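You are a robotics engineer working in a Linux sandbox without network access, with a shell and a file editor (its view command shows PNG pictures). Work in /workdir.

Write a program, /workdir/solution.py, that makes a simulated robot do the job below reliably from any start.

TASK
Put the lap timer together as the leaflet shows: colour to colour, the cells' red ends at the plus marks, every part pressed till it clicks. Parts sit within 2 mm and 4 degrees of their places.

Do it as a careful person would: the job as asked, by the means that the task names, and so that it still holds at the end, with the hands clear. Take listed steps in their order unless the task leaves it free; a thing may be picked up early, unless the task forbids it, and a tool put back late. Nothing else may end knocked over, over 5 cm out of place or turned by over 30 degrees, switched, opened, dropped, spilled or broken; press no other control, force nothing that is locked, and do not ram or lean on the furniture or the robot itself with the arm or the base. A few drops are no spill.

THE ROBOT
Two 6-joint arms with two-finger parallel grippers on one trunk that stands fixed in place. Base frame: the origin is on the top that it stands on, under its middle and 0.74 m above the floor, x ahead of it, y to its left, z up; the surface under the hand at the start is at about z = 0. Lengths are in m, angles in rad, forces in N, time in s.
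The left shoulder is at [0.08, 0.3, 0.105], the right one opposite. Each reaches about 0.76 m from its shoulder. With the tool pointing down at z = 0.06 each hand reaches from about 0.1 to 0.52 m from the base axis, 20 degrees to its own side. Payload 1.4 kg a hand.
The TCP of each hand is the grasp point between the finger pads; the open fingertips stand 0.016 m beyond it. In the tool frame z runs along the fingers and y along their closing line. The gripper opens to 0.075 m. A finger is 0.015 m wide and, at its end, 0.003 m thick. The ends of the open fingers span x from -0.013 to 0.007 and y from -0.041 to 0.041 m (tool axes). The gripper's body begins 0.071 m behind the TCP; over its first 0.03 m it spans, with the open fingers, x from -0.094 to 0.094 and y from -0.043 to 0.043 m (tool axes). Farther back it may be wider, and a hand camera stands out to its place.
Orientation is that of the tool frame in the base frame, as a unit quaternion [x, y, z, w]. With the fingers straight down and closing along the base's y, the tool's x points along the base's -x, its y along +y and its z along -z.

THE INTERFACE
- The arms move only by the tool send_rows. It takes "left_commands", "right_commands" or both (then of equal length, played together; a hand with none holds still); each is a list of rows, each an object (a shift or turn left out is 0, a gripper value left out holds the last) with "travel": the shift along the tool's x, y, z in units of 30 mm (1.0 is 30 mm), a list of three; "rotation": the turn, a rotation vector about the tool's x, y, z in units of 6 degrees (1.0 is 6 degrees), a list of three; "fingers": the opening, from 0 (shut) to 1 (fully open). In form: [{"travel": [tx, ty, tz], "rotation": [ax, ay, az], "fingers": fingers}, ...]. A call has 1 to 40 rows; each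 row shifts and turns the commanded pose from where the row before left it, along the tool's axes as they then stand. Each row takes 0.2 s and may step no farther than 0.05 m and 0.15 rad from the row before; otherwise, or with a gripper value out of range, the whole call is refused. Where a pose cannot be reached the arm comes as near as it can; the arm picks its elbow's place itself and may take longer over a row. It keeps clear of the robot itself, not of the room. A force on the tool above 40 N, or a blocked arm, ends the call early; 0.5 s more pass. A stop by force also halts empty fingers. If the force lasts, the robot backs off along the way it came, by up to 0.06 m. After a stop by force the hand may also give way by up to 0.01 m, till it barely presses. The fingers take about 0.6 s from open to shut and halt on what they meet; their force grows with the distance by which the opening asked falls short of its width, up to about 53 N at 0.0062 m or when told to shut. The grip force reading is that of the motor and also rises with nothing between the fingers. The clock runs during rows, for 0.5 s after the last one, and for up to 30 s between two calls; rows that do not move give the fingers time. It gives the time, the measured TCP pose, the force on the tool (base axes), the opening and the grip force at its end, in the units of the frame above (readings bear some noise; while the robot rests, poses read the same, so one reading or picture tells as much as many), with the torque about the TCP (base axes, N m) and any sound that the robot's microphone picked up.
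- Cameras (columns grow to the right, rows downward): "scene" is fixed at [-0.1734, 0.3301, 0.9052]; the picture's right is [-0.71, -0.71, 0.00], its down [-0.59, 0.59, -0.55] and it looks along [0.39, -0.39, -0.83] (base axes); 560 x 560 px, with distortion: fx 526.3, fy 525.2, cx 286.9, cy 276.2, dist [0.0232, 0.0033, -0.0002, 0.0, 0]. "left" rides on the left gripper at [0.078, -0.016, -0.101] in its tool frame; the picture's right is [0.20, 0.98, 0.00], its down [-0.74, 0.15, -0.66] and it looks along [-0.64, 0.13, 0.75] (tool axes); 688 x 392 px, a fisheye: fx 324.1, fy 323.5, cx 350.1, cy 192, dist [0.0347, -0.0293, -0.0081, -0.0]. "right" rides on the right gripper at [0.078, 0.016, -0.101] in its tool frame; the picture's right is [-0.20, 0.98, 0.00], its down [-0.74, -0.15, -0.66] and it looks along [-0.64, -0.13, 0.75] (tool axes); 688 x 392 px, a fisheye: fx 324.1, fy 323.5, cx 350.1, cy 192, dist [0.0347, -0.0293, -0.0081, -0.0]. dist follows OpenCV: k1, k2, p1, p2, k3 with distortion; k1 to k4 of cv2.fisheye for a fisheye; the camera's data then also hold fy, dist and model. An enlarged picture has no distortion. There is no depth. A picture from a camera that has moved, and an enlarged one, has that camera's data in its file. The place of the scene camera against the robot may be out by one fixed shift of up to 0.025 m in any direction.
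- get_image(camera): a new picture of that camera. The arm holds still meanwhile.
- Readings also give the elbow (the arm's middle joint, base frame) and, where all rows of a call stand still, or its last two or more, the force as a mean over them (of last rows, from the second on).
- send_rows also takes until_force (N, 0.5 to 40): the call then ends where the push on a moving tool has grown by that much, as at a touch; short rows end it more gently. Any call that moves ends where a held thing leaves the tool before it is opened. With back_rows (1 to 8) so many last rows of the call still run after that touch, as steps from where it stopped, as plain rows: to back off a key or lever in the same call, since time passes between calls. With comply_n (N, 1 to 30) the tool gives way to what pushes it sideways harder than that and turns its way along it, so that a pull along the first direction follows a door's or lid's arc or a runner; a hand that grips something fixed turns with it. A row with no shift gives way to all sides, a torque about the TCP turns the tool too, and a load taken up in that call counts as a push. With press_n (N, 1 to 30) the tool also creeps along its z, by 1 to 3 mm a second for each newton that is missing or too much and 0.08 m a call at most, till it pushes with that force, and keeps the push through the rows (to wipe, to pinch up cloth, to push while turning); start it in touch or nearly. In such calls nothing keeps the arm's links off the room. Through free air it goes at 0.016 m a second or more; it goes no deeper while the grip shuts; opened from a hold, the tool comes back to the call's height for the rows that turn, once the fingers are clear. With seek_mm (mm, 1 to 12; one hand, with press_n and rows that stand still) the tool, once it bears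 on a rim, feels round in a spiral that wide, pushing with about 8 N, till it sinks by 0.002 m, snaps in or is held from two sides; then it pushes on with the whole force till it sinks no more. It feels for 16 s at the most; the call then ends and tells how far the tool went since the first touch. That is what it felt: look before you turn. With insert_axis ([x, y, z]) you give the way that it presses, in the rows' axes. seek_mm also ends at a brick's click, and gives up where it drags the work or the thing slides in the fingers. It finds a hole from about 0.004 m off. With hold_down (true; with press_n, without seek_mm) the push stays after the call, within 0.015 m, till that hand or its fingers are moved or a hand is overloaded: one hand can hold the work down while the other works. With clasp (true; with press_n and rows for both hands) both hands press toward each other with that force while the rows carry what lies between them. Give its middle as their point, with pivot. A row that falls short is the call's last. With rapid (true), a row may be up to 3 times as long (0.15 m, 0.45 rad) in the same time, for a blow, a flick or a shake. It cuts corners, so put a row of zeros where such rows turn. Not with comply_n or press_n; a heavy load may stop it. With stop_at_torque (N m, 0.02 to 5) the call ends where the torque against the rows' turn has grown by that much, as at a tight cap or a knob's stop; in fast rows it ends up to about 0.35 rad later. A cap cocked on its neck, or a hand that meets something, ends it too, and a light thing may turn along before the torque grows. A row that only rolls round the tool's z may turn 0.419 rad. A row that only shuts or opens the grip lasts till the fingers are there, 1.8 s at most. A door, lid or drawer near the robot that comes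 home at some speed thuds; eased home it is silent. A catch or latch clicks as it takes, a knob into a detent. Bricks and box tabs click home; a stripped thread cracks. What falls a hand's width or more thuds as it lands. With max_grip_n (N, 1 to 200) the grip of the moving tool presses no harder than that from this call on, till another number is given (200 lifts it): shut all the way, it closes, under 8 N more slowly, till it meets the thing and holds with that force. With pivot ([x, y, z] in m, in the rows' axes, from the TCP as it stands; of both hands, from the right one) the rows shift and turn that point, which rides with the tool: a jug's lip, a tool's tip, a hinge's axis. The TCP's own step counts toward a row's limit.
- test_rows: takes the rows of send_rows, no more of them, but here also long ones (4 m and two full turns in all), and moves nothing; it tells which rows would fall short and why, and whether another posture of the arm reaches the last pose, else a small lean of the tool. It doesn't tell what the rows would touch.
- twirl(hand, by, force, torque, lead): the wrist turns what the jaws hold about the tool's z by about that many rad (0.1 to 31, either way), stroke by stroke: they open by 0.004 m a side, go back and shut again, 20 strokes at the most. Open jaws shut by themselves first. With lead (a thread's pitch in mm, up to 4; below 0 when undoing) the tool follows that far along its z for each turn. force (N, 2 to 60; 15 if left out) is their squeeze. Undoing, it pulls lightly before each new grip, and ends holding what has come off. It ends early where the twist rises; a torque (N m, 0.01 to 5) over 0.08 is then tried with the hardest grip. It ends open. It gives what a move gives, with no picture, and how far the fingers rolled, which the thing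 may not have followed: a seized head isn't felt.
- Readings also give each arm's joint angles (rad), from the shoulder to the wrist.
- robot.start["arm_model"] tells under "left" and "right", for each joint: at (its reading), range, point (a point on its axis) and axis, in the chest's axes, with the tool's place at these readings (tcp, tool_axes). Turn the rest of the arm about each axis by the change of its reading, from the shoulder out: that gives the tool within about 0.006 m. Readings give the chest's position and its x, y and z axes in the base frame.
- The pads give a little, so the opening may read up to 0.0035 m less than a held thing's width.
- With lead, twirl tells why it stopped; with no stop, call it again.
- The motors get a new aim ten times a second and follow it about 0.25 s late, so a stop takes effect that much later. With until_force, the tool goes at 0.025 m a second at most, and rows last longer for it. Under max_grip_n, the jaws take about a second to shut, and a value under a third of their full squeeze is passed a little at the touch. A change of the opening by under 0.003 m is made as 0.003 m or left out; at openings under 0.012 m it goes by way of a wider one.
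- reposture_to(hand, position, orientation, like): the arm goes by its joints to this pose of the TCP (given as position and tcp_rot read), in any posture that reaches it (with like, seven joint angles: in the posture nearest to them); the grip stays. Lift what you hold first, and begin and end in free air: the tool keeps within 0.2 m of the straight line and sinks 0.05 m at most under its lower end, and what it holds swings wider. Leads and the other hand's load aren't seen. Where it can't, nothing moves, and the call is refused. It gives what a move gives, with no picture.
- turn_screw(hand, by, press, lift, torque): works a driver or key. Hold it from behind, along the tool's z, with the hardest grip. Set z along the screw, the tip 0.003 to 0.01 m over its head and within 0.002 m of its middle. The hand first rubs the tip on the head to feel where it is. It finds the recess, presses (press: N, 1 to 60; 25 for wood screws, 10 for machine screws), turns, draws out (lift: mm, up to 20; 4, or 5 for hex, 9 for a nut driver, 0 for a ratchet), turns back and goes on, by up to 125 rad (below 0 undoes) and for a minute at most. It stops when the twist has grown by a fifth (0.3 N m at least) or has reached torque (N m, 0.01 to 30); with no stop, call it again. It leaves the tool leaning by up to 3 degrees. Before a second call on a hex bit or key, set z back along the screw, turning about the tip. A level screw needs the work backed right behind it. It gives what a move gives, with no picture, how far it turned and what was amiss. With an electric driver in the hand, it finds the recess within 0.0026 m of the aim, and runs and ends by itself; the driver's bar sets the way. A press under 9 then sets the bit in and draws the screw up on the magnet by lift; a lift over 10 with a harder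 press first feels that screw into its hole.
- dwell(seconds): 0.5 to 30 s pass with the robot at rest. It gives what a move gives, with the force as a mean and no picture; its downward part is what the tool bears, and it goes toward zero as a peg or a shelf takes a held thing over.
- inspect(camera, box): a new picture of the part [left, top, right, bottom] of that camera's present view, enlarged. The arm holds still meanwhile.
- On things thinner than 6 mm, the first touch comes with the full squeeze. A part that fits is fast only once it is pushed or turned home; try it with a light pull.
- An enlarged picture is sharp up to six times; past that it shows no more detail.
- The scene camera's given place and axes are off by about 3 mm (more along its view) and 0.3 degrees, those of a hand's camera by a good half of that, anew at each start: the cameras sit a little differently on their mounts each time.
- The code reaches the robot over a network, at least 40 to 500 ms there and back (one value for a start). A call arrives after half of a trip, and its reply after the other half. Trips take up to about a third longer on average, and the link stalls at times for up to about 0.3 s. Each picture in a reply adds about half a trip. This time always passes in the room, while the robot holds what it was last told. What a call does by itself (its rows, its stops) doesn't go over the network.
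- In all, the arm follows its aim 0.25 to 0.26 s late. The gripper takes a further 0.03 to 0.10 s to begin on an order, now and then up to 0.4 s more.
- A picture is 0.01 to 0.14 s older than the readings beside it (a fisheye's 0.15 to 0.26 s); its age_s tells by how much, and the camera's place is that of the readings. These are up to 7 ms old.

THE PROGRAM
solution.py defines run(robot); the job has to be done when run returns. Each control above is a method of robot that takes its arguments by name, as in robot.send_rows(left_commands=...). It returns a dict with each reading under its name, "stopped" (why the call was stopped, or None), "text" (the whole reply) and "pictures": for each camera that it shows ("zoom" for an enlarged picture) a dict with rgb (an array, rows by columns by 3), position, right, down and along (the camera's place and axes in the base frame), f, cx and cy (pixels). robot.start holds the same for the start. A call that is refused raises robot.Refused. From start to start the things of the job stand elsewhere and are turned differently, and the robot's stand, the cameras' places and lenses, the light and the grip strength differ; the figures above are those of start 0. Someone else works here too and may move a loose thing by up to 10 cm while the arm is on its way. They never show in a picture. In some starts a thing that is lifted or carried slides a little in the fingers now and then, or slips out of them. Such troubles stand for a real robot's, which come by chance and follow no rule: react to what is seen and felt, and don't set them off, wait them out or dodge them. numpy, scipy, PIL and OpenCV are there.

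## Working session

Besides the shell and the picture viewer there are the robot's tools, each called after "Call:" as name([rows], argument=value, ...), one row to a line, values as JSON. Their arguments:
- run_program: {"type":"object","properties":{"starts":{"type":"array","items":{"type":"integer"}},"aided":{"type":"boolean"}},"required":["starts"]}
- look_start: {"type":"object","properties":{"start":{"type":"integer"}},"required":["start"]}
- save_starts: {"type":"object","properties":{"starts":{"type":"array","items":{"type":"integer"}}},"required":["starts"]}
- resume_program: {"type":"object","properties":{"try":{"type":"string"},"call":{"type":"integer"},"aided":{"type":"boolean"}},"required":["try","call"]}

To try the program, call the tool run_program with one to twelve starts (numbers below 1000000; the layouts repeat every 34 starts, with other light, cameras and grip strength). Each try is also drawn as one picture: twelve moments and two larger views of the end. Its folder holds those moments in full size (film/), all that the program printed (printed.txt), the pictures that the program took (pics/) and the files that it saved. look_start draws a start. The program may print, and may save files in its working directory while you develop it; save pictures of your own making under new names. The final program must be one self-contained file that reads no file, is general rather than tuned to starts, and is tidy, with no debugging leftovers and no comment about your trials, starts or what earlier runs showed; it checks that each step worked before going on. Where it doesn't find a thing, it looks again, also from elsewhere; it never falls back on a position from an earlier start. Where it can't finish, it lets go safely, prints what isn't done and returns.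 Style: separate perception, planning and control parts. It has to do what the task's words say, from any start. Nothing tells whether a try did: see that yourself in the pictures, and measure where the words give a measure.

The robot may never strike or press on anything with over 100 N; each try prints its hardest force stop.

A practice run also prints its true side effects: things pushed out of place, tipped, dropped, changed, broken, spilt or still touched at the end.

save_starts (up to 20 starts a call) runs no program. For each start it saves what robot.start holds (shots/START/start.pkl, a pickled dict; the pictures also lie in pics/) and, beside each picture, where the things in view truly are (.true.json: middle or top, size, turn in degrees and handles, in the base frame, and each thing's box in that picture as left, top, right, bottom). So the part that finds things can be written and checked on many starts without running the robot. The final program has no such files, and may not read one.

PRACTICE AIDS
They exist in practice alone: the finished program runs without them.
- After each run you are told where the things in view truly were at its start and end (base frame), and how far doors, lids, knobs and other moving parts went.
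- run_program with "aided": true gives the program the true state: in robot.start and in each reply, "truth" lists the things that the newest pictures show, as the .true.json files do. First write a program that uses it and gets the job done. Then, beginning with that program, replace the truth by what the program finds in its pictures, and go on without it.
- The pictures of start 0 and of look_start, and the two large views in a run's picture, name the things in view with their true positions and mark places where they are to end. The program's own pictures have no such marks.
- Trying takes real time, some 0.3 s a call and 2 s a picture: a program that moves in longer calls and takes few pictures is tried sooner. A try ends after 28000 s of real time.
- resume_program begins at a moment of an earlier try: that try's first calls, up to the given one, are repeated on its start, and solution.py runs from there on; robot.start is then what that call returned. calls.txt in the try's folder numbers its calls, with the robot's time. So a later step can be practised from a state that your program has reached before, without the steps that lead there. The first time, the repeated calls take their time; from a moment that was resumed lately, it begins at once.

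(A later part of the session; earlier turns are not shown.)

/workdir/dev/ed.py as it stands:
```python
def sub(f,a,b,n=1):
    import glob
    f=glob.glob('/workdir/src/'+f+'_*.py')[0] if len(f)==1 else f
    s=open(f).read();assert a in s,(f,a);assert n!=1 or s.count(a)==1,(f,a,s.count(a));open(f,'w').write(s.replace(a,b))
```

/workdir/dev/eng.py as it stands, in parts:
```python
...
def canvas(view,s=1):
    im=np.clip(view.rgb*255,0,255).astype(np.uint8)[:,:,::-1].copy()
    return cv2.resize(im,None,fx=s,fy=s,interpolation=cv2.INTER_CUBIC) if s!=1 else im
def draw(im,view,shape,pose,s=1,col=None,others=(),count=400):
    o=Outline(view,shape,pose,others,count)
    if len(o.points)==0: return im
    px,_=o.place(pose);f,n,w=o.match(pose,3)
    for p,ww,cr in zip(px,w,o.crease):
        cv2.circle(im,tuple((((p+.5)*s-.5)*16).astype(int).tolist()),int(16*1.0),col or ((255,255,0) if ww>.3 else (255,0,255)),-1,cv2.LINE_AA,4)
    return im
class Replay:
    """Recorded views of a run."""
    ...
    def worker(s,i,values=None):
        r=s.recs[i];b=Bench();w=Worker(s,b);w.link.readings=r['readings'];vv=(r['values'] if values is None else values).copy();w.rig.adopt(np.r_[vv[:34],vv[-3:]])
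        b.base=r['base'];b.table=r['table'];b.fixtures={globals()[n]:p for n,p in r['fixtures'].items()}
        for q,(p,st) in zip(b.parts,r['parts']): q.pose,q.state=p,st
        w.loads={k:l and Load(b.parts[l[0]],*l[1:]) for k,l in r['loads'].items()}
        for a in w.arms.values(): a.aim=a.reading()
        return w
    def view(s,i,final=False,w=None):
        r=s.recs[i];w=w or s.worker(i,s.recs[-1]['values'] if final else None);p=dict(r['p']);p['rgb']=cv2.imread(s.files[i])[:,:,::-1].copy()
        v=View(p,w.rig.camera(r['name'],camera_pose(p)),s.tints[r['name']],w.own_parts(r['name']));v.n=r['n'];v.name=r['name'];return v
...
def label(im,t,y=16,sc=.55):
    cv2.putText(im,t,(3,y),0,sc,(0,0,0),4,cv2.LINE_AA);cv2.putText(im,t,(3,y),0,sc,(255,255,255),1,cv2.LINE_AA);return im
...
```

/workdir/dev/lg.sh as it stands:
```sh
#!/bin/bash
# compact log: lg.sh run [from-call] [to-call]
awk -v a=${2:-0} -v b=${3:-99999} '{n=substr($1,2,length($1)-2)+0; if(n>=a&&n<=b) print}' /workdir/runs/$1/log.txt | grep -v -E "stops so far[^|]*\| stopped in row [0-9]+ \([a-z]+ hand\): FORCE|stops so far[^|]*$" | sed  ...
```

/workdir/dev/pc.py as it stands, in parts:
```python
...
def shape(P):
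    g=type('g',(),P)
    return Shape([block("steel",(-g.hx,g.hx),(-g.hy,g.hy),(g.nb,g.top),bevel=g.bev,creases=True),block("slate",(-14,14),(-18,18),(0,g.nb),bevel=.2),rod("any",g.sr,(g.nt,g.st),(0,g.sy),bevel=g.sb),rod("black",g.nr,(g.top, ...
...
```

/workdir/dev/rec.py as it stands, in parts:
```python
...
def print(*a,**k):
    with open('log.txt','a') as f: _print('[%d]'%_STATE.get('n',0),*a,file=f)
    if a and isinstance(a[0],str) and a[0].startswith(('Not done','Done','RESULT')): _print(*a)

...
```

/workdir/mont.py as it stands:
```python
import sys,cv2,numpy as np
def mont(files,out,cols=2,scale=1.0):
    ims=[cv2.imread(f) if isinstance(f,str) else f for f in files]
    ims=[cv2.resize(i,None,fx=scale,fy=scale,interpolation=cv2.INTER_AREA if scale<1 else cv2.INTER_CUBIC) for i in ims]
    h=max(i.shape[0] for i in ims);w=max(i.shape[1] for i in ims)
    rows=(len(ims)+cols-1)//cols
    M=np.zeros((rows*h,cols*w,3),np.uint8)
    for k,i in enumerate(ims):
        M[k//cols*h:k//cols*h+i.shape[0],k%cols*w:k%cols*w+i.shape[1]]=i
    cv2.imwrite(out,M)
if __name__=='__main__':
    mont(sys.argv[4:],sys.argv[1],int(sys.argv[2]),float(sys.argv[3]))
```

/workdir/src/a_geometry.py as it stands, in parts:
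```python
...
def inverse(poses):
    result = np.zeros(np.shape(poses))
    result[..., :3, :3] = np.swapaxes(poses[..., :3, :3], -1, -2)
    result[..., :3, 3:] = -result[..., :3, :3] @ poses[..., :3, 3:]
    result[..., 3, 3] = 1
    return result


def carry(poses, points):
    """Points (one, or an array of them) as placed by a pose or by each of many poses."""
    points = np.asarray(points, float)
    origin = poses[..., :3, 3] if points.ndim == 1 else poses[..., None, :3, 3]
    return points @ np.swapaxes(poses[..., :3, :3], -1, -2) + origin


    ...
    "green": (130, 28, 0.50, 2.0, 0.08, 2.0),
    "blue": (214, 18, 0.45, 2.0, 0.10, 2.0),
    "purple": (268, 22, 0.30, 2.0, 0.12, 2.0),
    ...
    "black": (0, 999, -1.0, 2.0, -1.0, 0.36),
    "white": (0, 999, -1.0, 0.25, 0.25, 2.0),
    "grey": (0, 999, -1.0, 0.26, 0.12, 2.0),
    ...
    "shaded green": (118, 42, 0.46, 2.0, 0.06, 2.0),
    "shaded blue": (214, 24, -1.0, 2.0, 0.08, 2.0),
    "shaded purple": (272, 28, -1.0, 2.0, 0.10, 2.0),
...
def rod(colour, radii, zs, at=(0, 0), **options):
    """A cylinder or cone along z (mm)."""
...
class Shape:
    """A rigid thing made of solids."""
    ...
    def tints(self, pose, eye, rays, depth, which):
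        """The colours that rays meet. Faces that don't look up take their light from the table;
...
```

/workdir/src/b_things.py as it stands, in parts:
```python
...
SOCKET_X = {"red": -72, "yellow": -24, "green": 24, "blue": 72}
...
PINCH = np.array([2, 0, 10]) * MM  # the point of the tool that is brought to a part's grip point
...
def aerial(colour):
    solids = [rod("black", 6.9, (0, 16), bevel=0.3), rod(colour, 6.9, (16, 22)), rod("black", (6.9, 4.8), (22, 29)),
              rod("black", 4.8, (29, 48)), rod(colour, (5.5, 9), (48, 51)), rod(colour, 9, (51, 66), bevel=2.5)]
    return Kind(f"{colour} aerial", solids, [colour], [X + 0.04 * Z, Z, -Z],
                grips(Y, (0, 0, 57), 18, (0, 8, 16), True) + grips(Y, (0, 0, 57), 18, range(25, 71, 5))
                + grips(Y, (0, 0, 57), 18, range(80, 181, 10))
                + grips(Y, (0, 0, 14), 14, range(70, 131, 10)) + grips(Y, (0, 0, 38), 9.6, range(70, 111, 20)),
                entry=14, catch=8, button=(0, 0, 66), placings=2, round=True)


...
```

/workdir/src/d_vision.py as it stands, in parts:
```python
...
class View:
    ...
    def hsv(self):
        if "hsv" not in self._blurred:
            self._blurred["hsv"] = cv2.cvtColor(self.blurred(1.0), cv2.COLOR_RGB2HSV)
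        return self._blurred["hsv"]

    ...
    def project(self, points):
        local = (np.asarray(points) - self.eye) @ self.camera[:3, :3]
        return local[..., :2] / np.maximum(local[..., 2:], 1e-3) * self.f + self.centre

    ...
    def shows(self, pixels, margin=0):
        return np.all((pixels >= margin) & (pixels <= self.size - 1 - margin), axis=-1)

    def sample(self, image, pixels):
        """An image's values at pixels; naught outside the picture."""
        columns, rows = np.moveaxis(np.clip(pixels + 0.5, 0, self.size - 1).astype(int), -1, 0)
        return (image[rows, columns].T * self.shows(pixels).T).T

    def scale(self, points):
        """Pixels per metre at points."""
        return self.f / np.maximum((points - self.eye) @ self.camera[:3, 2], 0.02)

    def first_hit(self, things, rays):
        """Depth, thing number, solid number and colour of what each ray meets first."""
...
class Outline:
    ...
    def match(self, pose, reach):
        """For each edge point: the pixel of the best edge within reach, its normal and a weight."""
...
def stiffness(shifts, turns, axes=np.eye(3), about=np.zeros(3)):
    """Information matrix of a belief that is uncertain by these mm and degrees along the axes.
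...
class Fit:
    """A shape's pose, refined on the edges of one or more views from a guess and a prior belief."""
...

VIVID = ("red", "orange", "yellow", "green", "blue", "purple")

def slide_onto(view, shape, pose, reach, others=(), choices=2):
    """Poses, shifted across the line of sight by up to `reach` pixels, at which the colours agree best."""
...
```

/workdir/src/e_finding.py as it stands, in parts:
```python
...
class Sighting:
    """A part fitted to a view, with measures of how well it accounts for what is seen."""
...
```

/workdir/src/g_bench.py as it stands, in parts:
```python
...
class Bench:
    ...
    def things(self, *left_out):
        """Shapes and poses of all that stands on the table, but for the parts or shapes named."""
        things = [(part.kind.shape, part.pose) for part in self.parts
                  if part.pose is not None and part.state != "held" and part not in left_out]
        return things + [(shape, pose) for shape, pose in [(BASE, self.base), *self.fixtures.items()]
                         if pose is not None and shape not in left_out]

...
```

```bash
cd /workdir; cat dev/sh.py; W=150 dev/lg.sh 022_start11 1090 1125;  W=150 dev/lg.sh 022_start20 675 931 | grep -v "above\|==" | head -90
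```

```text
# show recorded views with the recorded state drawn: sh.py run n1 n2 ... [size]
exec(open('/workdir/dev/eng.py').read())
args=sys.argv[1:];size=600;plain='plain' in args;args=[a for a in args if a!='plain']
if args[-1].startswith('s'): size=int(args.pop()[1:])
ims=[];R=None
for a in args:
    if 'start' in a: R=Replay(a);continue
    i=R.find(int(a));[R.view(j) for j in range(max(0,i-8),i)];w=R.worker(i);v=R.view(i,w=w);s=size/v.size[0];im=canvas(v,s)
    if not plain:
        for sh,p in w.bench.things(): draw(im,v,sh,p,s,others=[t for t in w.bench.things() if t[0] is not sh])
        for k,l in w.loads.items():
            if l: draw(im,v,l.part.kind.shape,w.arms[k].tool()@l.in_hand,s)
    ims.append(label(im,a+' '+v.name))
n=min(len(ims),max(1,1900//size));ims+=[ims[0]*0]*(-len(ims)%n)
cv2.imwrite('/workdir/v/sh.png',np.vstack([np.hstack(ims[k:k+n]) for k in range(0,len(ims),n)]))
[1091] == green aerial loose t 1924 cpu 418
[1095] found [('green aerial', [405.0, 104.0, 9.0])] lost []
[1095] == green aerial loose t 1929 cpu 420
[1098] examine green aerial [179, 180, 171, -436, 128, -466, -507] q0.46 f0.66 None
[1099] Trouble: the green aerial is not where it was seen
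[1099] == green aerial loose t 1938 cpu 424
[1105] found [('green aerial', [404.0, 100.0, 9.0])] lost []
[1105] == green aerial loose t 1951 cpu 426
[1110] examine green aerial [186, 212, 184, 189, -498, -567, -346] q0.51 f0.66 None
[1111] Trouble: the green aerial is not where it was seen
[1111] == green aerial loose t 1964 cpu 431
[1114] found [('green aerial', [406.0, 103.0, 9.0])] lost []
[1114] == green aerial loose t 1972 cpu 433
[1117] examine green aerial [196, 195, 197, 57, -185, -590, -490] q0.47 f0.67 None
[1118] Trouble: the green aerial is not where it was seen
[1118] == green aerial loose t 1980 cpu 438
[1121] found [('green aerial', [406.0, 103.0, 8.0])] lost []
[1121] == green aerial loose t 1989 cpu 440
[1124] examine green aerial [128, 152, -161, -464, -537, 128, -264] q0.44 f0.68 None
[1125] Trouble: the green aerial is not where it was seen
[1125] == green aerial loose t 1996 cpu 446
[679] examine green aerial [358, 366, 344, -487, -232, -329, -353] q0.61 f0.70 [1.8 -3.1 -1.8 0. -0.1 -1.2]
[679] take green aerial left cost 4.3 tool [0.247 0.177 0.019] [-0.472 0. -0.882] w 0.018 0.032
[687] sank False [1. 0.1 0.6 0.2 0.1 0.2] width 0.0163
[689] in hand 63 63 q0.41 f0.53 [-0.1 0.2 0.6 -0.3 0.6 -0.5]
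[691] send_rows: stopped in row 4 (left hand): the held thing left the tool
[691] Trouble: the left arm was stopped: stopped in row 4 (left hand): the held thing left the tool
[696] found [('green aerial', [284.0, 206.0, 9.0])] lost []
[699] examine green aerial [363, 364, 365, 7, -72, -299] q0.59 f0.74 [0.1 1.2 -1.4 0.1 -0.1 0.]
[699] take green aerial left cost 4.1 tool [0.258 0.191 0.019] [-0.607 -0. -0.795] w 0.018 0.032
[707] sank False [0.4 -0.6 -0.9 0. 0.1 0.1] width 0.0161
[709] in hand 160 160 q0.49 f0.64 [0.1 0.8 0. -0.6 -0.3 -0.7]
[712] set down left cost 3.1 tool [0.3 0.229 0.062] [0.77 -0.014 -0.638] up [0. 0. 1.]
[719] examine green aerial [370, 378, 347, -325, -433, -313, -389] q0.66 f0.83 [3.3 -3.4 0.9 -0.2 0.1 0.]
[719] take green aerial left cost 0.2 tool [0.302 0.214 0.067] [0.135 0. -0.991] w 0.018 0.032
[727] sank False [0.4 0. -0.4 0.3 -0. -0.1] width 0.0163
[729] in hand 241 241 q0.49 f0.72 [0.9 -0.6 0.3 0.5 0.2 0.1]
[732] seat green aerial left cost 0.1 tool [0.34 0.004 0.111] [0.139 0.006 -0.99] w 0.018 0.032
[733] in hand 73 73 q0.36 f0.61 [0.1 0.5 -0.2 -0.2 0.2 -0.]
[733] Trouble: the green aerial can't be made out in the fingers
[738] set down left cost 2.4 tool [0.292 0.213 0.067] [0.139 0.006 -0.99] up [0. 0. 1.]
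[745] examine green aerial [320, 312, 318, -494] q0.62 f0.80 [-1.5 -1.5 -0.3 0.2 0.1 0.1]
[745] take green aerial left cost 0.3 tool [0.291 0.21 0.067] [0.138 0.004 -0.99] w 0.018 0.032
[753] sank False [-0.3 -0.2 0.1 -0.3 -0.1 -0.1] width 0.0163
[755] in hand 194 187 q0.55 f0.64 [-3. 0.2 5. -0.2 -0.4 -0.]
[758] seat green aerial left cost 0.3 tool [0.344 0.007 0.116] [0.144 -0.006 -0.99] w 0.018 0.032
[759] in hand 71 71 q0.36 f0.60 [0.1 0.6 -0.1 0.1 0. -0.]
[759] Trouble: the green aerial can't be made out in the fingers
[763] set down left cost 2.4 tool [0.29 0.212 0.072] [0.144 -0.006 -0.99] up [0. 0. 1.]
[770] examine green aerial [296, 298, 291, -470] q0.59 f0.80 [-0.6 -1.6 -1.8 -0. 0.1 -0.]
[770] take green aerial left cost 0.2 tool [0.29 0.211 0.067] [0.14 0.002 -0.99] w 0.018 0.032
[778] sank False [-0.5 0.4 -0.4 -0. 0.1 -0.] width 0.0164
[780] in hand 67 34 q0.48 f0.51 [1. -0.3 0.2 0.3 -0.5 0.]
[783] set down left cost 2.4 tool [0.29 0.213 0.066] [0.14 0.001 -0.99] up [0. 0. 1.]
[786] Trouble: the green aerial has been taken up again and again
[790] examine blue aerial [514, 519, 525, 525, -62, -129, -222] q0.64 f0.90 [-1.2 0.2 -0.5 -0.2 0.3 -0.1]
[790] take blue aerial left cost 3.6 tool [0.216 0.242 0.018] [-0.612 -0. -0.791] w 0.018 0.032
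[798] sank False [-0.8 -0.6 -0.1 0.1 -0.1 -0.3] width 0.0164
[800] in hand 299 299 q0.62 f0.78 [0.1 -0.8 0. 0.4 -0.1 0.5]
[803] set down left cost 3.2 tool [0.246 0.292 0.062] [0.767 0.009 -0.641] up [0. 0. 1.]
[811] examine blue aerial [390, 361, 237] q0.70 f0.93 [0.5 -0.6 -0.3 0. 0.3 -1.4]
[811] take blue aerial left cost 0.2 tool [0.251 0.304 0.066] [0.275 0.005 -0.961] w 0.018 0.032
[819] sank False [-0.1 0.3 0.3 0. 0. 0.2] width 0.0164
[821] in hand 363 363 q0.65 f0.79 [-0.7 0.1 -0.4 0.1 -0.7 0.]
[825] seat blue aerial left cost 0.1 tool [0.339 -0.044 0.11] [0.288 0.003 -0.958] w 0.018 0.032
[826] in hand 323 323 q0.56 f0.83 [-0.6 0.4 -0.4 -0.3 -0.1 -0.1]
[827] timer 0.97 444 [1.8 -0.2 1.3 0.2 -0.1 0.1] [0.08 0.15 0.31 0.31 0.14 0.07]
[827] off by [-3.6 0.2 0.2 -0.6 0.5 0.]
[829] timer 0.97 435 [1.4 0.2 1. 0.2 -0.1 0.1] [0.08 0.16 0.31 0.32 0.14 0.07]
[829] off by [-0. -1.3 -0.3 -0.2 0.1 0.]
[834] touch [-0.1 0.6 5.6 -0.1 -0.3 -0.1] False
[835] press 10 [0. 0.7 5.1 -0. -0.3 0.] False
[836] send_rows: heard: snap | stopped in row 4 (left hand): FORCE
[836] press 16 [-0.4 0.4 3.1 -0.2 -0.6 -0.4] True
[842] examine green aerial [335, 334, 341, -281, -242, -306, -264] q0.63 f0.81 [-1. -0.4 -0.3 -0.1 0.1 -90.]
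[845] examine green aerial [341, 341, 341, -273, -246, -219, -296] q0.63 f0.81 [0.1 -0.4 -0.3 -0. -0. -0.]
[845] take green aerial left cost 0.3 tool [0.287 0.207 0.067] [0.138 -0. -0.99] w 0.018 0.032
[853] sank False [1.1 -0.1 0.1 -0.3 -0. 0.1] width 0.0163
[855] in hand 201 201 q0.50 f0.64 [-0.1 -0. -0.2 0.2 -0.1 0.]
[858] seat green aerial left cost 0.1 tool [0.341 0.005 0.111] [0.138 0.007 -0.99] w 0.018 0.032
[859] in hand 52 52 q0.34 f0.60 [0.4 0.4 0.2 -0.3 0.1 -0.]
[859] Trouble: the green aerial can't be made out in the fingers
[864] set down left cost 2.5 tool [0.27 0.233 0.067] [0.138 0.007 -0.99] up [0. 0. 1.]
[871] examine green aerial [236, 242, 232] q0.57 f0.85 None
[872] found [('green aerial', [270.0, 227.0, 33.0])] lost []
[872] Trouble: the green aerial is not where it was seen
[875] examine green aerial [160, 171, 209] q0.55 f0.79 None
[876] Trouble: the green aerial is not where it was seen
[879] found [('green aerial', [271.0, 229.0, 33.0])] lost []
[882] examine green aerial [218, 221, 219] q0.56 f0.82 None
[883] Trouble: the green aerial is not where it was seen
[886] found [('green aerial', [268.0, 228.0, 33.0])] lost []
[889] examine green aerial [172, 172, 201] q0.53 f0.79 None
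[890] Trouble: the green aerial is not where it was seen
[893] found [('green aerial', [271.0, 228.0, 33.0])] lost []
[893] Trouble: the green aerial has been taken up again and again
[896] examine green aerial [211, 211, 212] q0.54 f0.80 None
[897] Trouble: the green aerial is not where it was seen
[903] found [('green aerial', [271.0, 230.0, 33.0])] lost []
[907] examine green aerial [323, 339, 343, -490] q0.64 f0.81 [-0.2 -1.7 -0.4 0.3 -0.5 2.2]
[907] take green aerial left cost 0.3 tool [0.268 0.226 0.067] [0.138 -0. -0.99] w 0.018 0.032
[915] sank False [0.5 -0. -0.3 -0. 0.3 -0.] width 0.0165
[917] in hand 232 232 q0.52 f0.67 [-0.2 -0.4 0. 0.3 -0.5 0.]
[920] seat green aerial left cost 0.1 tool [0.339 0.004 0.11] [0.144 0.002 -0.99] w 0.018 0.032
[921] in hand 74 74 q0.35 f0.62 [0.4 0.1 -0.2 0.1 0.5 0.]
[921] Trouble: the green aerial can't be made out in the fingers
[922] RESULT gave up the green aerial can't be made out in the fingers
[926] set down left cost 3.2 tool [0.143 0.112 0.066] [0.144 0.002 -0.99] up [0. 0. 1.]
[931] RESULT ['green aerial', 'knob'] troubles 12 cpu 346
```

```bash
cd /workdir; python dev/sh.py 022_start8 445 652 022_start11 1098 022_start20 733 871 826 s600
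```

```text
(no output)
```

View /workdir/v/sh.png

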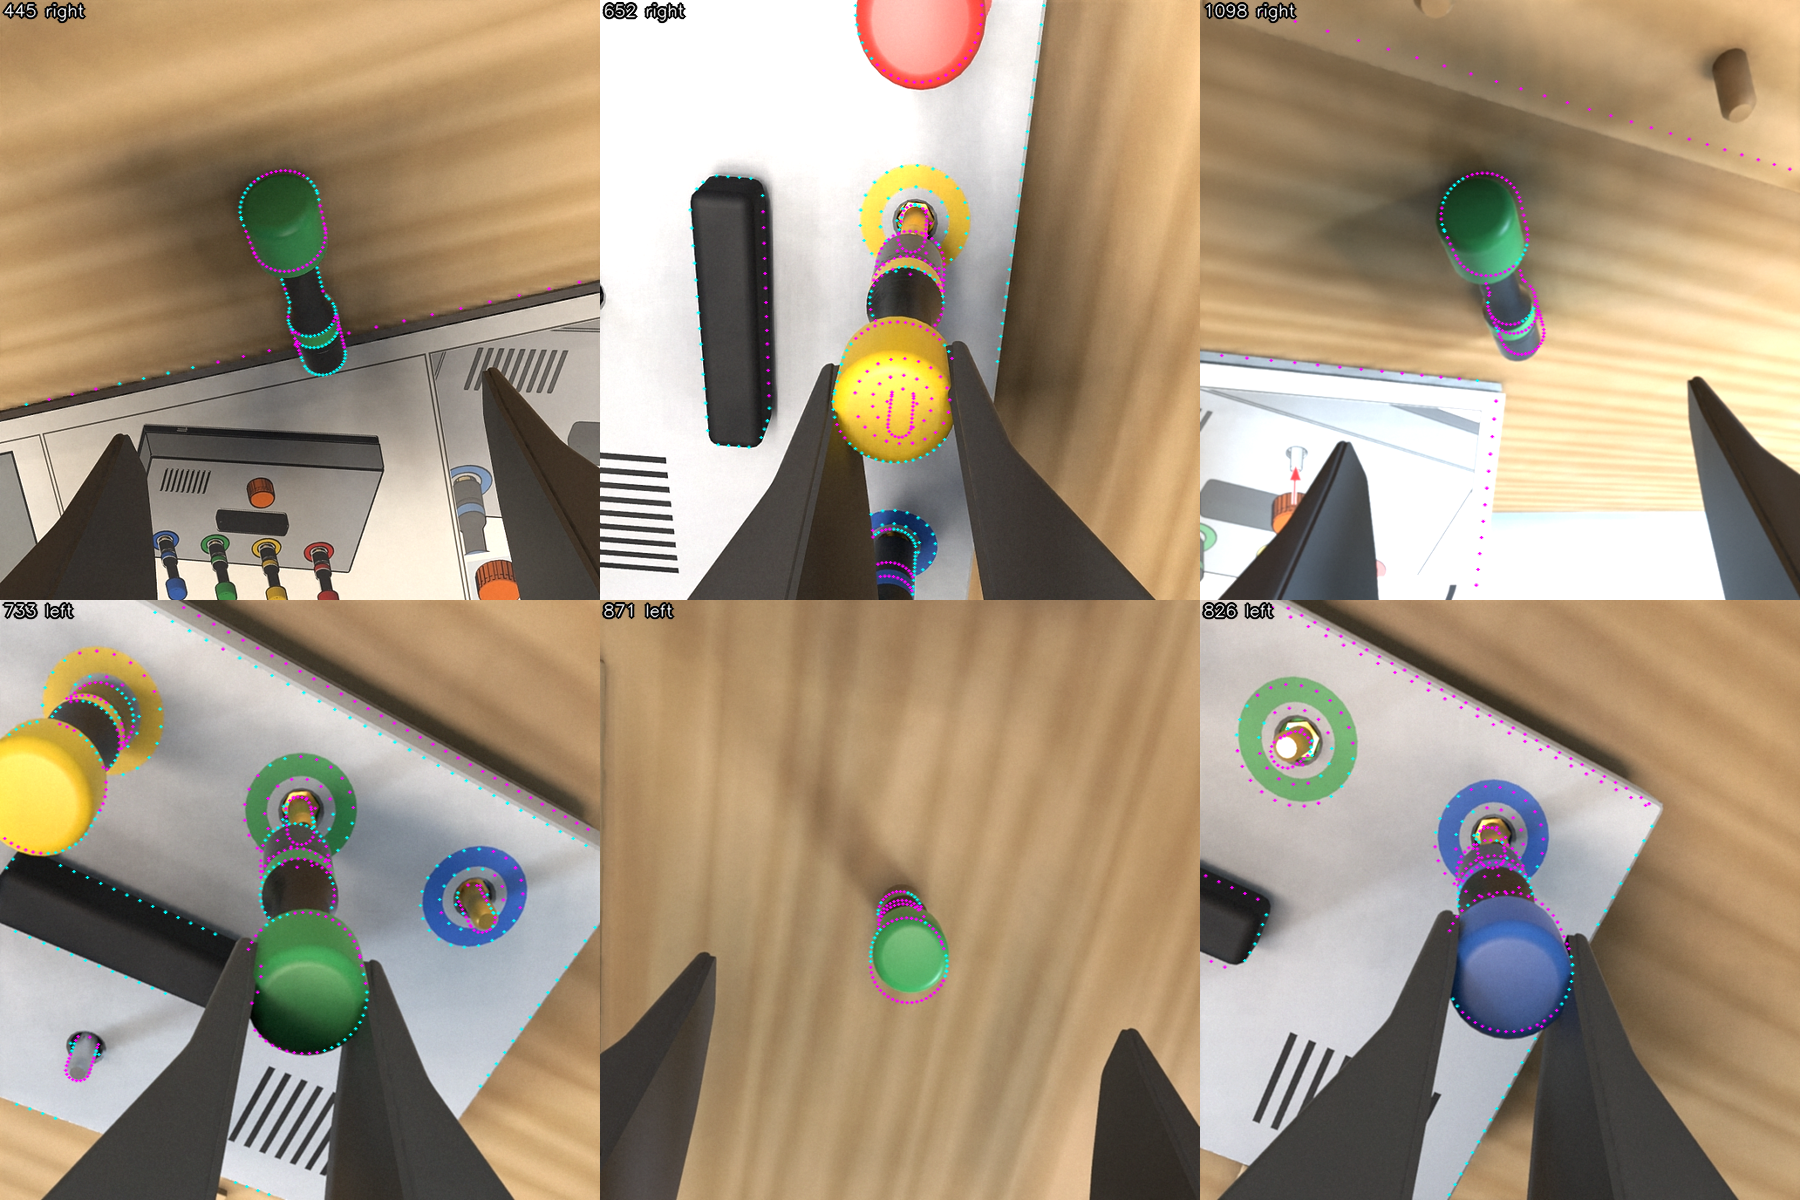

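```bash
cd /workdir; cat > dev/ad.py <<'EOF'
# collect aerial views: (run, index, kind name, pose, in_hand?) 
exec(open('/workdir/dev/eng.py').read())
import re
out=[]
for run in sys.argv[1:]:
    R=Replay(run);log=open(R.d+'/log.txt').read().splitlines()
    ev={}
    for l in log:
        m=re.match(r'\[(\d+)\]\s+examine (\w+ aerial)',l)
        if m: ev[int(m[1])]=m[2]
        m=re.match(r'\[(\d+)\]\s+in hand',l)
        if m: ev[int(m[1])]='hand'
    for i,r in enumerate(R.recs):
        e=ev.get(r['n'])
        if not e:
            if i%6==0: R.view(i)
            continue
        w=R.worker(i)
        if e=='hand':
            l=w.loads[r['name']]
            if 'aerial' not in l.part.kind.name: continue
            v=R.view(i,w=w);out.append((run,r['n'],l.part.kind.name,w.arms[r['name']].tool()@l.in_hand,w.arms[r['name']].tool(),i,np.array(R.tints[r['name']])))
        else:
            p=[p for p in w.bench.parts if p.kind.name==e][0]
            v=R.view(i,w=w);out.append((run,r['n'],e,p.pose,None,i,np.array(R.tints[r['name']])))
pickle.dump(out,open('/workdir/dev/aer.pkl','wb'));print(len(out))
EOF
python dev/ad.py 020_start32 022_start8 022_start11 022_start20
cat > dev/av.py <<'EOF'
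exec(open('/workdir/dev/eng.py').read())
D=pickle.load(open('/workdir/dev/aer.pkl','rb'));RS={}
def load(d):
    run,n,name,pose,tool,i,t=d
    R=RS.get(run) or RS.setdefault(run,Replay(run));w=R.worker(i);R.tints[R.recs[i]['name']]=list(t);v=R.view(i,w=w)
    part=[p for p in w.bench.parts if p.kind.name==name][0]
    return v,w,part,pose,tool
def fit(d):
    v,w,part,pose,tool=load(d);k=part.kind
    if tool is None:
        o=w.bench.things(part);m=carry(pose,k.shape.middle)
        s=max((Sighting(v,k,g,o) for g in [pose]+slide_onto(v,k.shape,pose,0.012*v.scale(m),o,1)),key=lambda s:s.merit)
    else:
        o=[];s=Sighting(v,k,pose,[],stiffness((2,1.5,2),(1.5,3,1.5),tool[:3,:3],carry(tool,PINCH)-pose[:3,3]),0.004)
    return v,s,o
EOF
cat > /tmp/a1.py <<'EOF'
exec(open('/workdir/dev/av.py').read())
rows={}
for d in D:
    v,s,o=fit(d);sh=s.kind.shape
    if s.fit.quality<0.33: continue
    px=v.project(carry(s.pose,sh.points));g=np.stack(np.meshgrid(*np.linspace(px.min(0),px.max(0),70).T),-1).reshape(-1,2);g=g[v.shows(g)]
    rays=v.rays(g);dep,th,so,col=v.first_hit([(sh,s.pose),*o,*v.blockers],rays);k=th==0
    g,rays,dep,so=g[k],rays[k],dep[k],so[k]
    spots=carry(inverse(s.pose),v.eye+rays*dep[:,None]);h=np.where(sh.plane_owner==so[:,None],spots@sh.planes[:,:3].T+sh.planes[:,3],-1);N=sh.planes[h.argmax(1),:3]@s.pose[:3,:3].T
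    cosi=-np.sum(N*rays,1);hsv=v.sample(v.hsv(),g)
    for j in range(len(g)):
        nm=sh.solids[so[j]].colour
        rows.setdefault((nm if so[j]!=1 else nm+' ring',np.digitize(cosi[j],[.25,.4,.6])),[]).append(hsv[j])
for k in sorted(rows):
    a=np.array(rows[k]);a[:,0]=np.where(a[:,0]>300,a[:,0]-360,a[:,0]);print(k,len(a),*[np.percentile(a[:,c],[5,20,50,80,95]).round(0 if c==0 else 2) for c in range(3)])
EOF
python /tmp/a1.py
```

```text
132
('black', np.int64(0)) 15465 [ 24.  31.  33.  57. 221.] [0.03 0.12 0.37 0.45 0.5 ] [0.2  0.25 0.34 0.44 0.62]
('black', np.int64(1)) 25425 [ 16.  29.  33. 201. 224.] [0.03 0.09 0.27 0.43 0.5 ] [0.15 0.2  0.26 0.34 0.53]
('black', np.int64(2)) 31514 [  8.  27.  33. 205. 223.] [0.03 0.08 0.23 0.41 0.48] [0.11 0.16 0.21 0.26 0.41]
('black', np.int64(3)) 36249 [-13.  21.  41. 214. 246.] [0.02 0.04 0.08 0.2  0.4 ] [0.09 0.14 0.19 0.28 0.45]
('blue', np.int64(0)) 3300 [  8. 215. 224. 235. 261.] [0.09 0.16 0.29 0.45 0.6 ] [0.15 0.27 0.41 0.54 0.72]
('blue', np.int64(1)) 3253 [217. 220. 223. 226. 232.] [0.18 0.37 0.51 0.67 0.73] [0.22 0.37 0.48 0.75 0.89]
('blue', np.int64(2)) 3757 [218. 219. 221. 223. 226.] [0.32 0.46 0.62 0.69 0.74] [0.34 0.37 0.6  0.77 0.89]
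('blue', np.int64(3)) 26595 [215. 218. 219. 222. 225.] [0.29 0.44 0.59 0.71 0.77] [0.19 0.26 0.52 0.74 0.82]
('blue ring', np.int64(0)) 618 [-35. 203. 225. 242. 272.] [0.1  0.13 0.29 0.47 0.56] [0.3  0.36 0.47 0.67 0.81]
('blue ring', np.int64(1)) 706 [219. 221. 224. 233. 243.] [0.18 0.28 0.48 0.6  0.7 ] [0.26 0.33 0.51 0.71 0.86]
('blue ring', np.int64(2)) 486 [217. 218. 219. 222. 226.] [0.36 0.54 0.64 0.68 0.74] [0.12 0.39 0.6  0.8  0.95]
('blue ring', np.int64(3)) 1216 [217. 217. 218. 220. 222.] [0.43 0.59 0.68 0.7  0.74] [0.12 0.54 0.72 0.82 0.87]
('green', np.int64(0)) 6891 [ 55.  85. 101. 125. 141.] [0.11 0.33 0.43 0.46 0.5 ] [0.25 0.41 0.46 0.58 0.74]
('green', np.int64(1)) 9709 [ 81. 108. 122. 138. 149.] [0.22 0.39 0.47 0.52 0.56] [0.25 0.41 0.5  0.65 0.78]
('green', np.int64(2)) 7047 [117. 131. 147. 150. 152.] [0.37 0.45 0.53 0.57 0.59] [0.33 0.43 0.54 0.73 0.79]
('green', np.int64(3)) 65685 [ 83. 122. 129. 135. 142.] [0.34 0.43 0.52 0.59 0.65] [0.19 0.29 0.48 0.65 0.72]
('green ring', np.int64(0)) 1823 [ 33.  64.  93. 123. 140.] [0.23 0.34 0.4  0.44 0.48] [0.22 0.34 0.45 0.62 0.82]
('green ring', np.int64(1)) 1350 [ 92. 107. 126. 147. 151.] [0.31 0.38 0.44 0.48 0.53] [0.35 0.44 0.55 0.79 1.02]
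('green ring', np.int64(2)) 1001 [122. 131. 136. 150. 153.] [0.39 0.46 0.51 0.55 0.58] [0.35 0.43 0.62 0.87 0.98]
('green ring', np.int64(3)) 549 [125. 128. 129. 132. 133.] [0.44 0.47 0.54 0.58 0.6 ] [0.46 0.54 0.6  0.64 0.65]
('red', np.int64(0)) 1971 [-16.   3.   9.  20. 241.] [0.05 0.24 0.54 0.67 0.7 ] [0.13 0.28 0.5  0.68 0.88]
('red', np.int64(1)) 3413 [ -9.   3.   7.  14. 233.] [0.13 0.48 0.66 0.73 0.77] [0.2  0.36 0.53 0.71 0.82]
('red', np.int64(2)) 6737 [-0.  3.  5.  8. 21.] [0.41 0.62 0.69 0.74 0.77] [0.23 0.41 0.57 0.78 0.91]
('red', np.int64(3)) 25904 [-1.  2.  3.  5. 13.] [0.42 0.61 0.7  0.75 0.81] [0.16 0.32 0.55 0.77 0.86]
('red ring', np.int64(0)) 402 [-9.  0. 10. 15. 20.] [0.23 0.41 0.58 0.65 0.69] [0.38 0.48 0.6  0.76 0.9 ]
('red ring', np.int64(1)) 1203 [-1.  2.  8. 11. 13.] [0.49 0.58 0.67 0.72 0.76] [0.36 0.44 0.58 0.82 0.94]
('red ring', np.int64(2)) 852 [ 0.  2.  5.  7. 10.] [0.55 0.63 0.7  0.75 0.8 ] [0.25 0.42 0.62 0.83 0.92]
('red ring', np.int64(3)) 2184 [0. 2. 3. 4. 5.] [0.48 0.6  0.68 0.74 0.77] [0.23 0.61 0.78 0.89 0.99]
('yellow', np.int64(0)) 5257 [33. 39. 42. 46. 51.] [0.14 0.31 0.59 0.73 0.82] [0.15 0.29 0.52 0.72 0.85]
('yellow', np.int64(1)) 5965 [40. 42. 44. 49. 56.] [0.33 0.61 0.74 0.79 0.83] [0.25 0.5  0.65 0.84 0.99]
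('yellow', np.int64(2)) 8989 [41. 43. 46. 50. 55.] [0.48 0.7  0.78 0.81 0.83] [0.27 0.47 0.7  0.89 1.  ]
('yellow', np.int64(3)) 58760 [38. 42. 45. 47. 52.] [0.44 0.66 0.77 0.83 0.88] [0.23 0.4  0.72 0.87 1.24]
('yellow ring', np.int64(0)) 1061 [ 34.  39.  43.  49. 224.] [0.04 0.41 0.59 0.68 0.73] [0.23 0.47 0.64 0.86 1.04]
('yellow ring', np.int64(1)) 1469 [40. 42. 46. 51. 53.] [0.49 0.59 0.69 0.75 0.79] [0.45 0.53 0.73 0.88 1.11]
('yellow ring', np.int64(2)) 1052 [41. 42. 46. 50. 52.] [0.59 0.67 0.74 0.79 0.82] [0.33 0.44 0.68 0.9  1.02]
('yellow ring', np.int64(3)) 1204 [43. 45. 47. 49. 52.] [0.52 0.63 0.76 0.82 0.85] [0.16 0.61 0.81 0.9  0.94]
```

```bash
cd /workdir; cat > /tmp/a2.py <<'EOF'
exec(open('/workdir/dev/av.py').read())
res={}
for d in D:
    v,s,o=fit(d)
    res.setdefault((d[2].split()[0],d[4] is not None),[]).append((s.fit.quality,s.fill,d[0][-2:],d[1]))
for k in sorted(res):
    a=np.array([r[:2] for r in res[k]]);print(k,len(a),'q',np.percentile(a[:,0],[0,10,50,90]).round(2),'f',np.percentile(a[:,1],[0,10,50,90]).round(2),[r[2:] for r in sorted(res[k])[:3]])
EOF
python /tmp/a2.py
cat > /tmp/e2.py <<'EOF'
exec(open('/workdir/dev/ed.py').read())
sub('a','''    "blue": (214, 18,''','''    "pale green": (130, 32, 0.33, 2.0, 0.08, 2.0),
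    "blue": (214, 18,''')
sub('a','''    "white": (0,''','''    "gloss": (0, 999, -1.0, 2.0, -1.0, 0.42),
    "white": (0,''')
sub('a','''    "shaded blue":''','''    "shaded pale green": (115, 48, 0.24, 2.0, 0.06, 2.0),
    "shaded gloss": (0, 999, -1.0, 2.0, -1.0, 0.54),
    "shaded blue":''')
sub('b','''    solids = [rod("black", 6.9, (0, 16), bevel=0.3), rod(colour, 6.9, (16, 22)), rod("black", (6.9, 4.8), (22, 29)),
              rod("black", 4.8, (29, 48)), rod(colour, (5.5, 9), (48, 51)), rod(colour, 9, (51, 66), bevel=2.5)]
''','''    paint = "pale green" if colour == "green" else colour
    solids = [rod("gloss", 6.9, (0, 16), bevel=0.3), rod(paint, 6.9, (16, 22)), rod("gloss", (6.9, 4.8), (22, 29)),
              rod("gloss", 4.8, (29, 48)), rod(paint, (5.5, 9), (48, 51)), rod(paint, 9, (51, 66), bevel=2.5)]
''')
sub('d','"green", "blue", "purple")','"green", "pale green", "blue", "purple")')
EOF
python /tmp/e2.py; echo; python /tmp/a2.py
```

```text
('blue', False) 9 q [0.62 0.63 0.79 0.85] f [0.89 0.89 0.9  0.93] [('t8', 568), ('20', 790), ('20', 811)]
('blue', True) 12 q [0.57 0.59 0.64 0.82] f [0.78 0.79 0.9  0.93] [('20', 826), ('t8', 603), ('11', 985)]
('green', False) 33 q [0.43 0.44 0.57 0.82] f [0.63 0.65 0.77 0.81] [('11', 1160), ('11', 1146), ('11', 1124)]
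('green', True) 11 q [0.34 0.35 0.48 0.55] f [0.52 0.53 0.61 0.66] [('20', 859), ('20', 921), ('20', 733)]
('red', False) 13 q [0.67 0.7  0.87 0.91] f [0.82 0.85 0.94 0.95] [('11', 1164), ('20', 584), ('20', 604)]
('red', True) 15 q [0.28 0.45 0.7  0.79] f [0.64 0.73 0.86 0.92] [('11', 857), ('11', 1174), ('20', 594)]
('yellow', False) 16 q [0.5  0.57 0.78 0.9 ] f [0.44 0.76 0.9  0.94] [('11', 1024), ('11', 1028), ('32', 761)]
('yellow', True) 23 q [0.4  0.5  0.62 0.8 ] f [0.7  0.8  0.87 0.93] [('t8', 652), ('32', 854), ('11', 1067)]

('blue', False) 9 q [0.69 0.7  0.77 0.82] f [0.92 0.92 0.93 0.96] [('20', 790), ('t8', 568), ('20', 811)]
('blue', True) 12 q [0.52 0.61 0.7  0.81] f [0.78 0.81 0.93 0.95] [('11', 921), ('11', 981), ('11', 985)]
('green', False) 33 q [0.52 0.57 0.71 0.83] f [0.79 0.8  0.94 0.96] [('11', 1146), ('11', 1160), ('11', 1228)]
('green', True) 11 q [0.52 0.55 0.71 0.79] f [0.72 0.76 0.92 0.93] [('20', 709), ('20', 689), ('20', 759)]
('red', False) 13 q [0.72 0.74 0.8  0.86] f [0.86 0.9  0.96 0.97] [('20', 604), ('11', 1164), ('20', 584)]
('red', True) 15 q [0.29 0.5  0.71 0.8 ] f [0.69 0.75 0.9  0.95] [('11', 857), ('11', 1174), ('20', 594)]
('yellow', False) 16 q [0.62 0.66 0.77 0.84] f [0.44 0.82 0.94 0.96] [('11', 1024), ('11', 1028), ('32', 828)]
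('yellow', True) 23 q [0.45 0.53 0.62 0.79] f [0.72 0.82 0.89 0.95] [('32', 854), ('11', 1067), ('t8', 628)]
```

```bash
cd /workdir; cat > /tmp/a3.py <<'EOF'
exec(open('/workdir/dev/av.py').read())
ims=[]
want=[('11',1146),('11',1024),('11',857),('11',1174),('20',594),('11',921),('32',854),('11',1067),('t8',628),('t8',652),('20',709),('t8',480)]
for key in want:
    d=[d for d in D if (d[0][-2:],d[1])==key][0]
    v,s,o=fit(d);px=v.project(carry(s.pose,s.kind.shape.points));c=(px.min(0)+px.max(0))/2;h=np.ptp(px,axis=0).max()/2*1.25;sc=450/(2*h)
    im=canvas(v,sc);draw(im,v,s.kind.shape,s.pose,sc,others=o,count=260)
    im=cv2.getRectSubPix(im,(450,450),tuple((c*sc).tolist()));ims.append(label(im,'%s %d q%.2f f%.2f'%(*key,s.fit.quality,s.fill)))
cv2.imwrite('/workdir/v/a.png',np.vstack([np.hstack(ims[k:k+4]) for k in range(0,12,4)]))
EOF
python /tmp/a3.py
```

```text
(no output)
```

View /workdir/v/a.png

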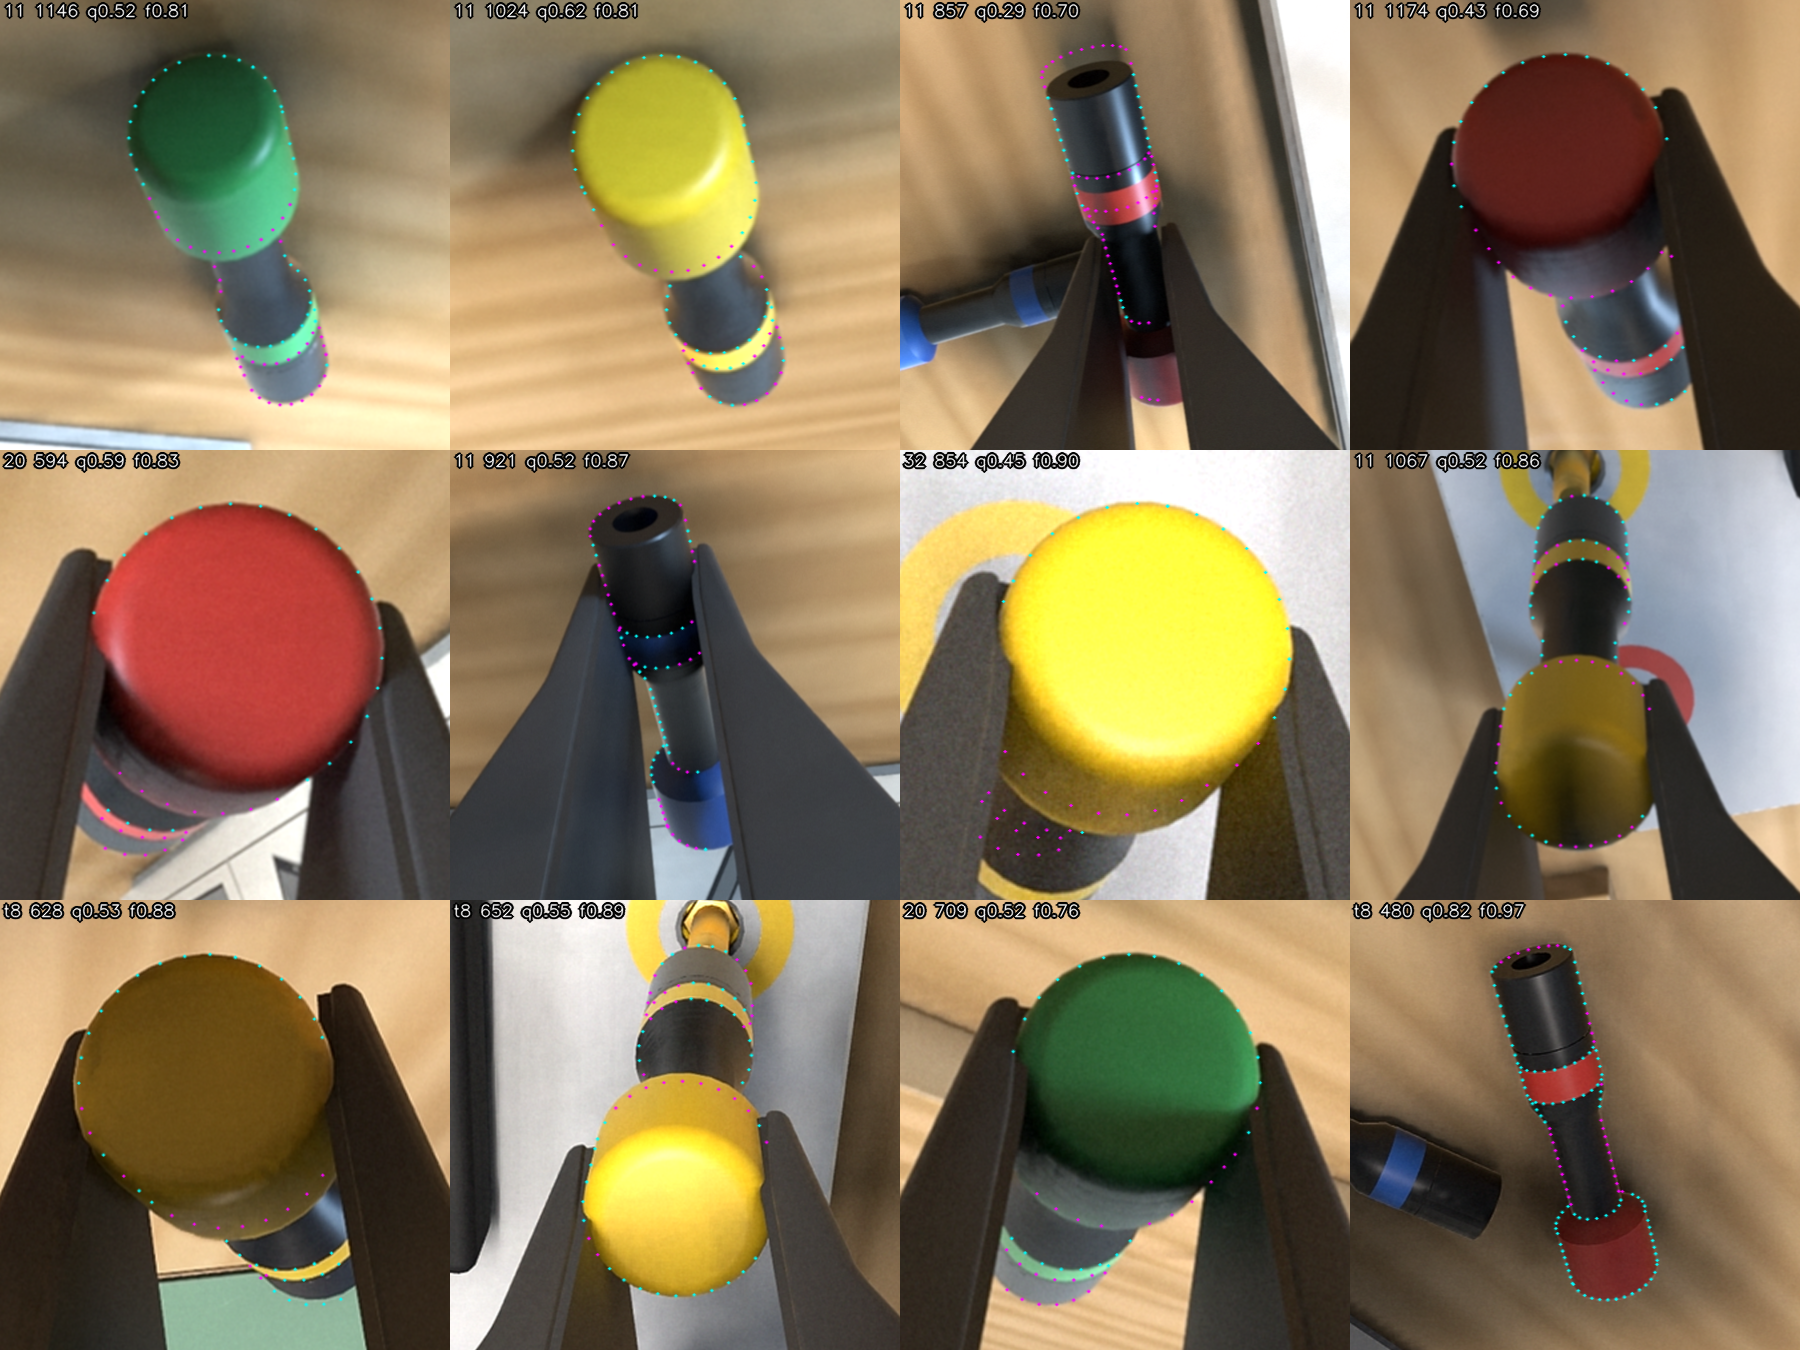

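```bash
cd /workdir; cat > /tmp/a4.py <<'EOF'
exec(open('/workdir/dev/av.py').read())
V=[]
for d in D[::2]:
    v,s,o=fit(d)
    if s.fit.quality>0.5 and s.fill>.75: v._blurred={};V.append((v,s.kind.name.split()[0],s.pose,o))
print(len(V))
P=dict(r0=6.9,a=16,b=22,c=29,rw=4.8,d=48,e=51,rc=9,bev=2.5,r1=6.9,rd=5.5)
def shape(colour,r0,a,b,c,rw,d,e,rc,bev,r1,rd):
    paint = "pale green" if colour == "green" else colour
    return Shape([rod("gloss", r0, (0, a), bevel=0.3), rod(paint, r1, (a, b)), rod("gloss", (r0, rw), (b, c)),
              rod("gloss", rw, (c, d)), rod(paint, (rd, rc), (d, e)), rod(paint, rc, (e, 60)),rod(paint, rc, (60, 66), bevel=bev)])
def score(P):
    S={c:shape(c,**P) for c in SOCKET_X}
    return np.mean([Fit([v],S[c],p,stiffness(2,2,about=p[:3,2]*.033),5,others=o).quality for v,c,p,o in V])
best=score(P);print(best)
for step in (1,.5,.25):
    for k in P:
        st=step*(.4 if k[0]=='r' else 1)
        for sg in (1,-1):
            imp=False
            while True:
                Q={**P,k:round(P[k]+sg*st,2)};sc=score(Q)
                if sc>best+.001: best,P,imp=sc,Q,True
                else: break
            if imp: break
    print(best,P,flush=True)
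EOF
time python /tmp/a4.py
```

```text
65
0.7288648177853019
0.7342744684116119 {'r0': 6.9, 'a': 15, 'b': 22, 'c': 29, 'rw': 4.8, 'd': 48, 'e': 51, 'rc': 9, 'bev': 2.5, 'r1': 6.9, 'rd': 4.7}
0.753927504203438 {'r0': 6.9, 'a': 15.5, 'b': 22, 'c': 28.5, 'rw': 4.8, 'd': 48, 'e': 51.5, 'rc': 9, 'bev': 2.5, 'r1': 6.9, 'rd': 4.7}
0.7577939312444225 {'r0': 6.9, 'a': 15.75, 'b': 22, 'c': 28.25, 'rw': 4.8, 'd': 48, 'e': 51.5, 'rc': 9, 'bev': 2.5, 'r1': 6.9, 'rd': 4.7}
real	4m11.152s
user	4m15.598s
sys	0m2.295s
```

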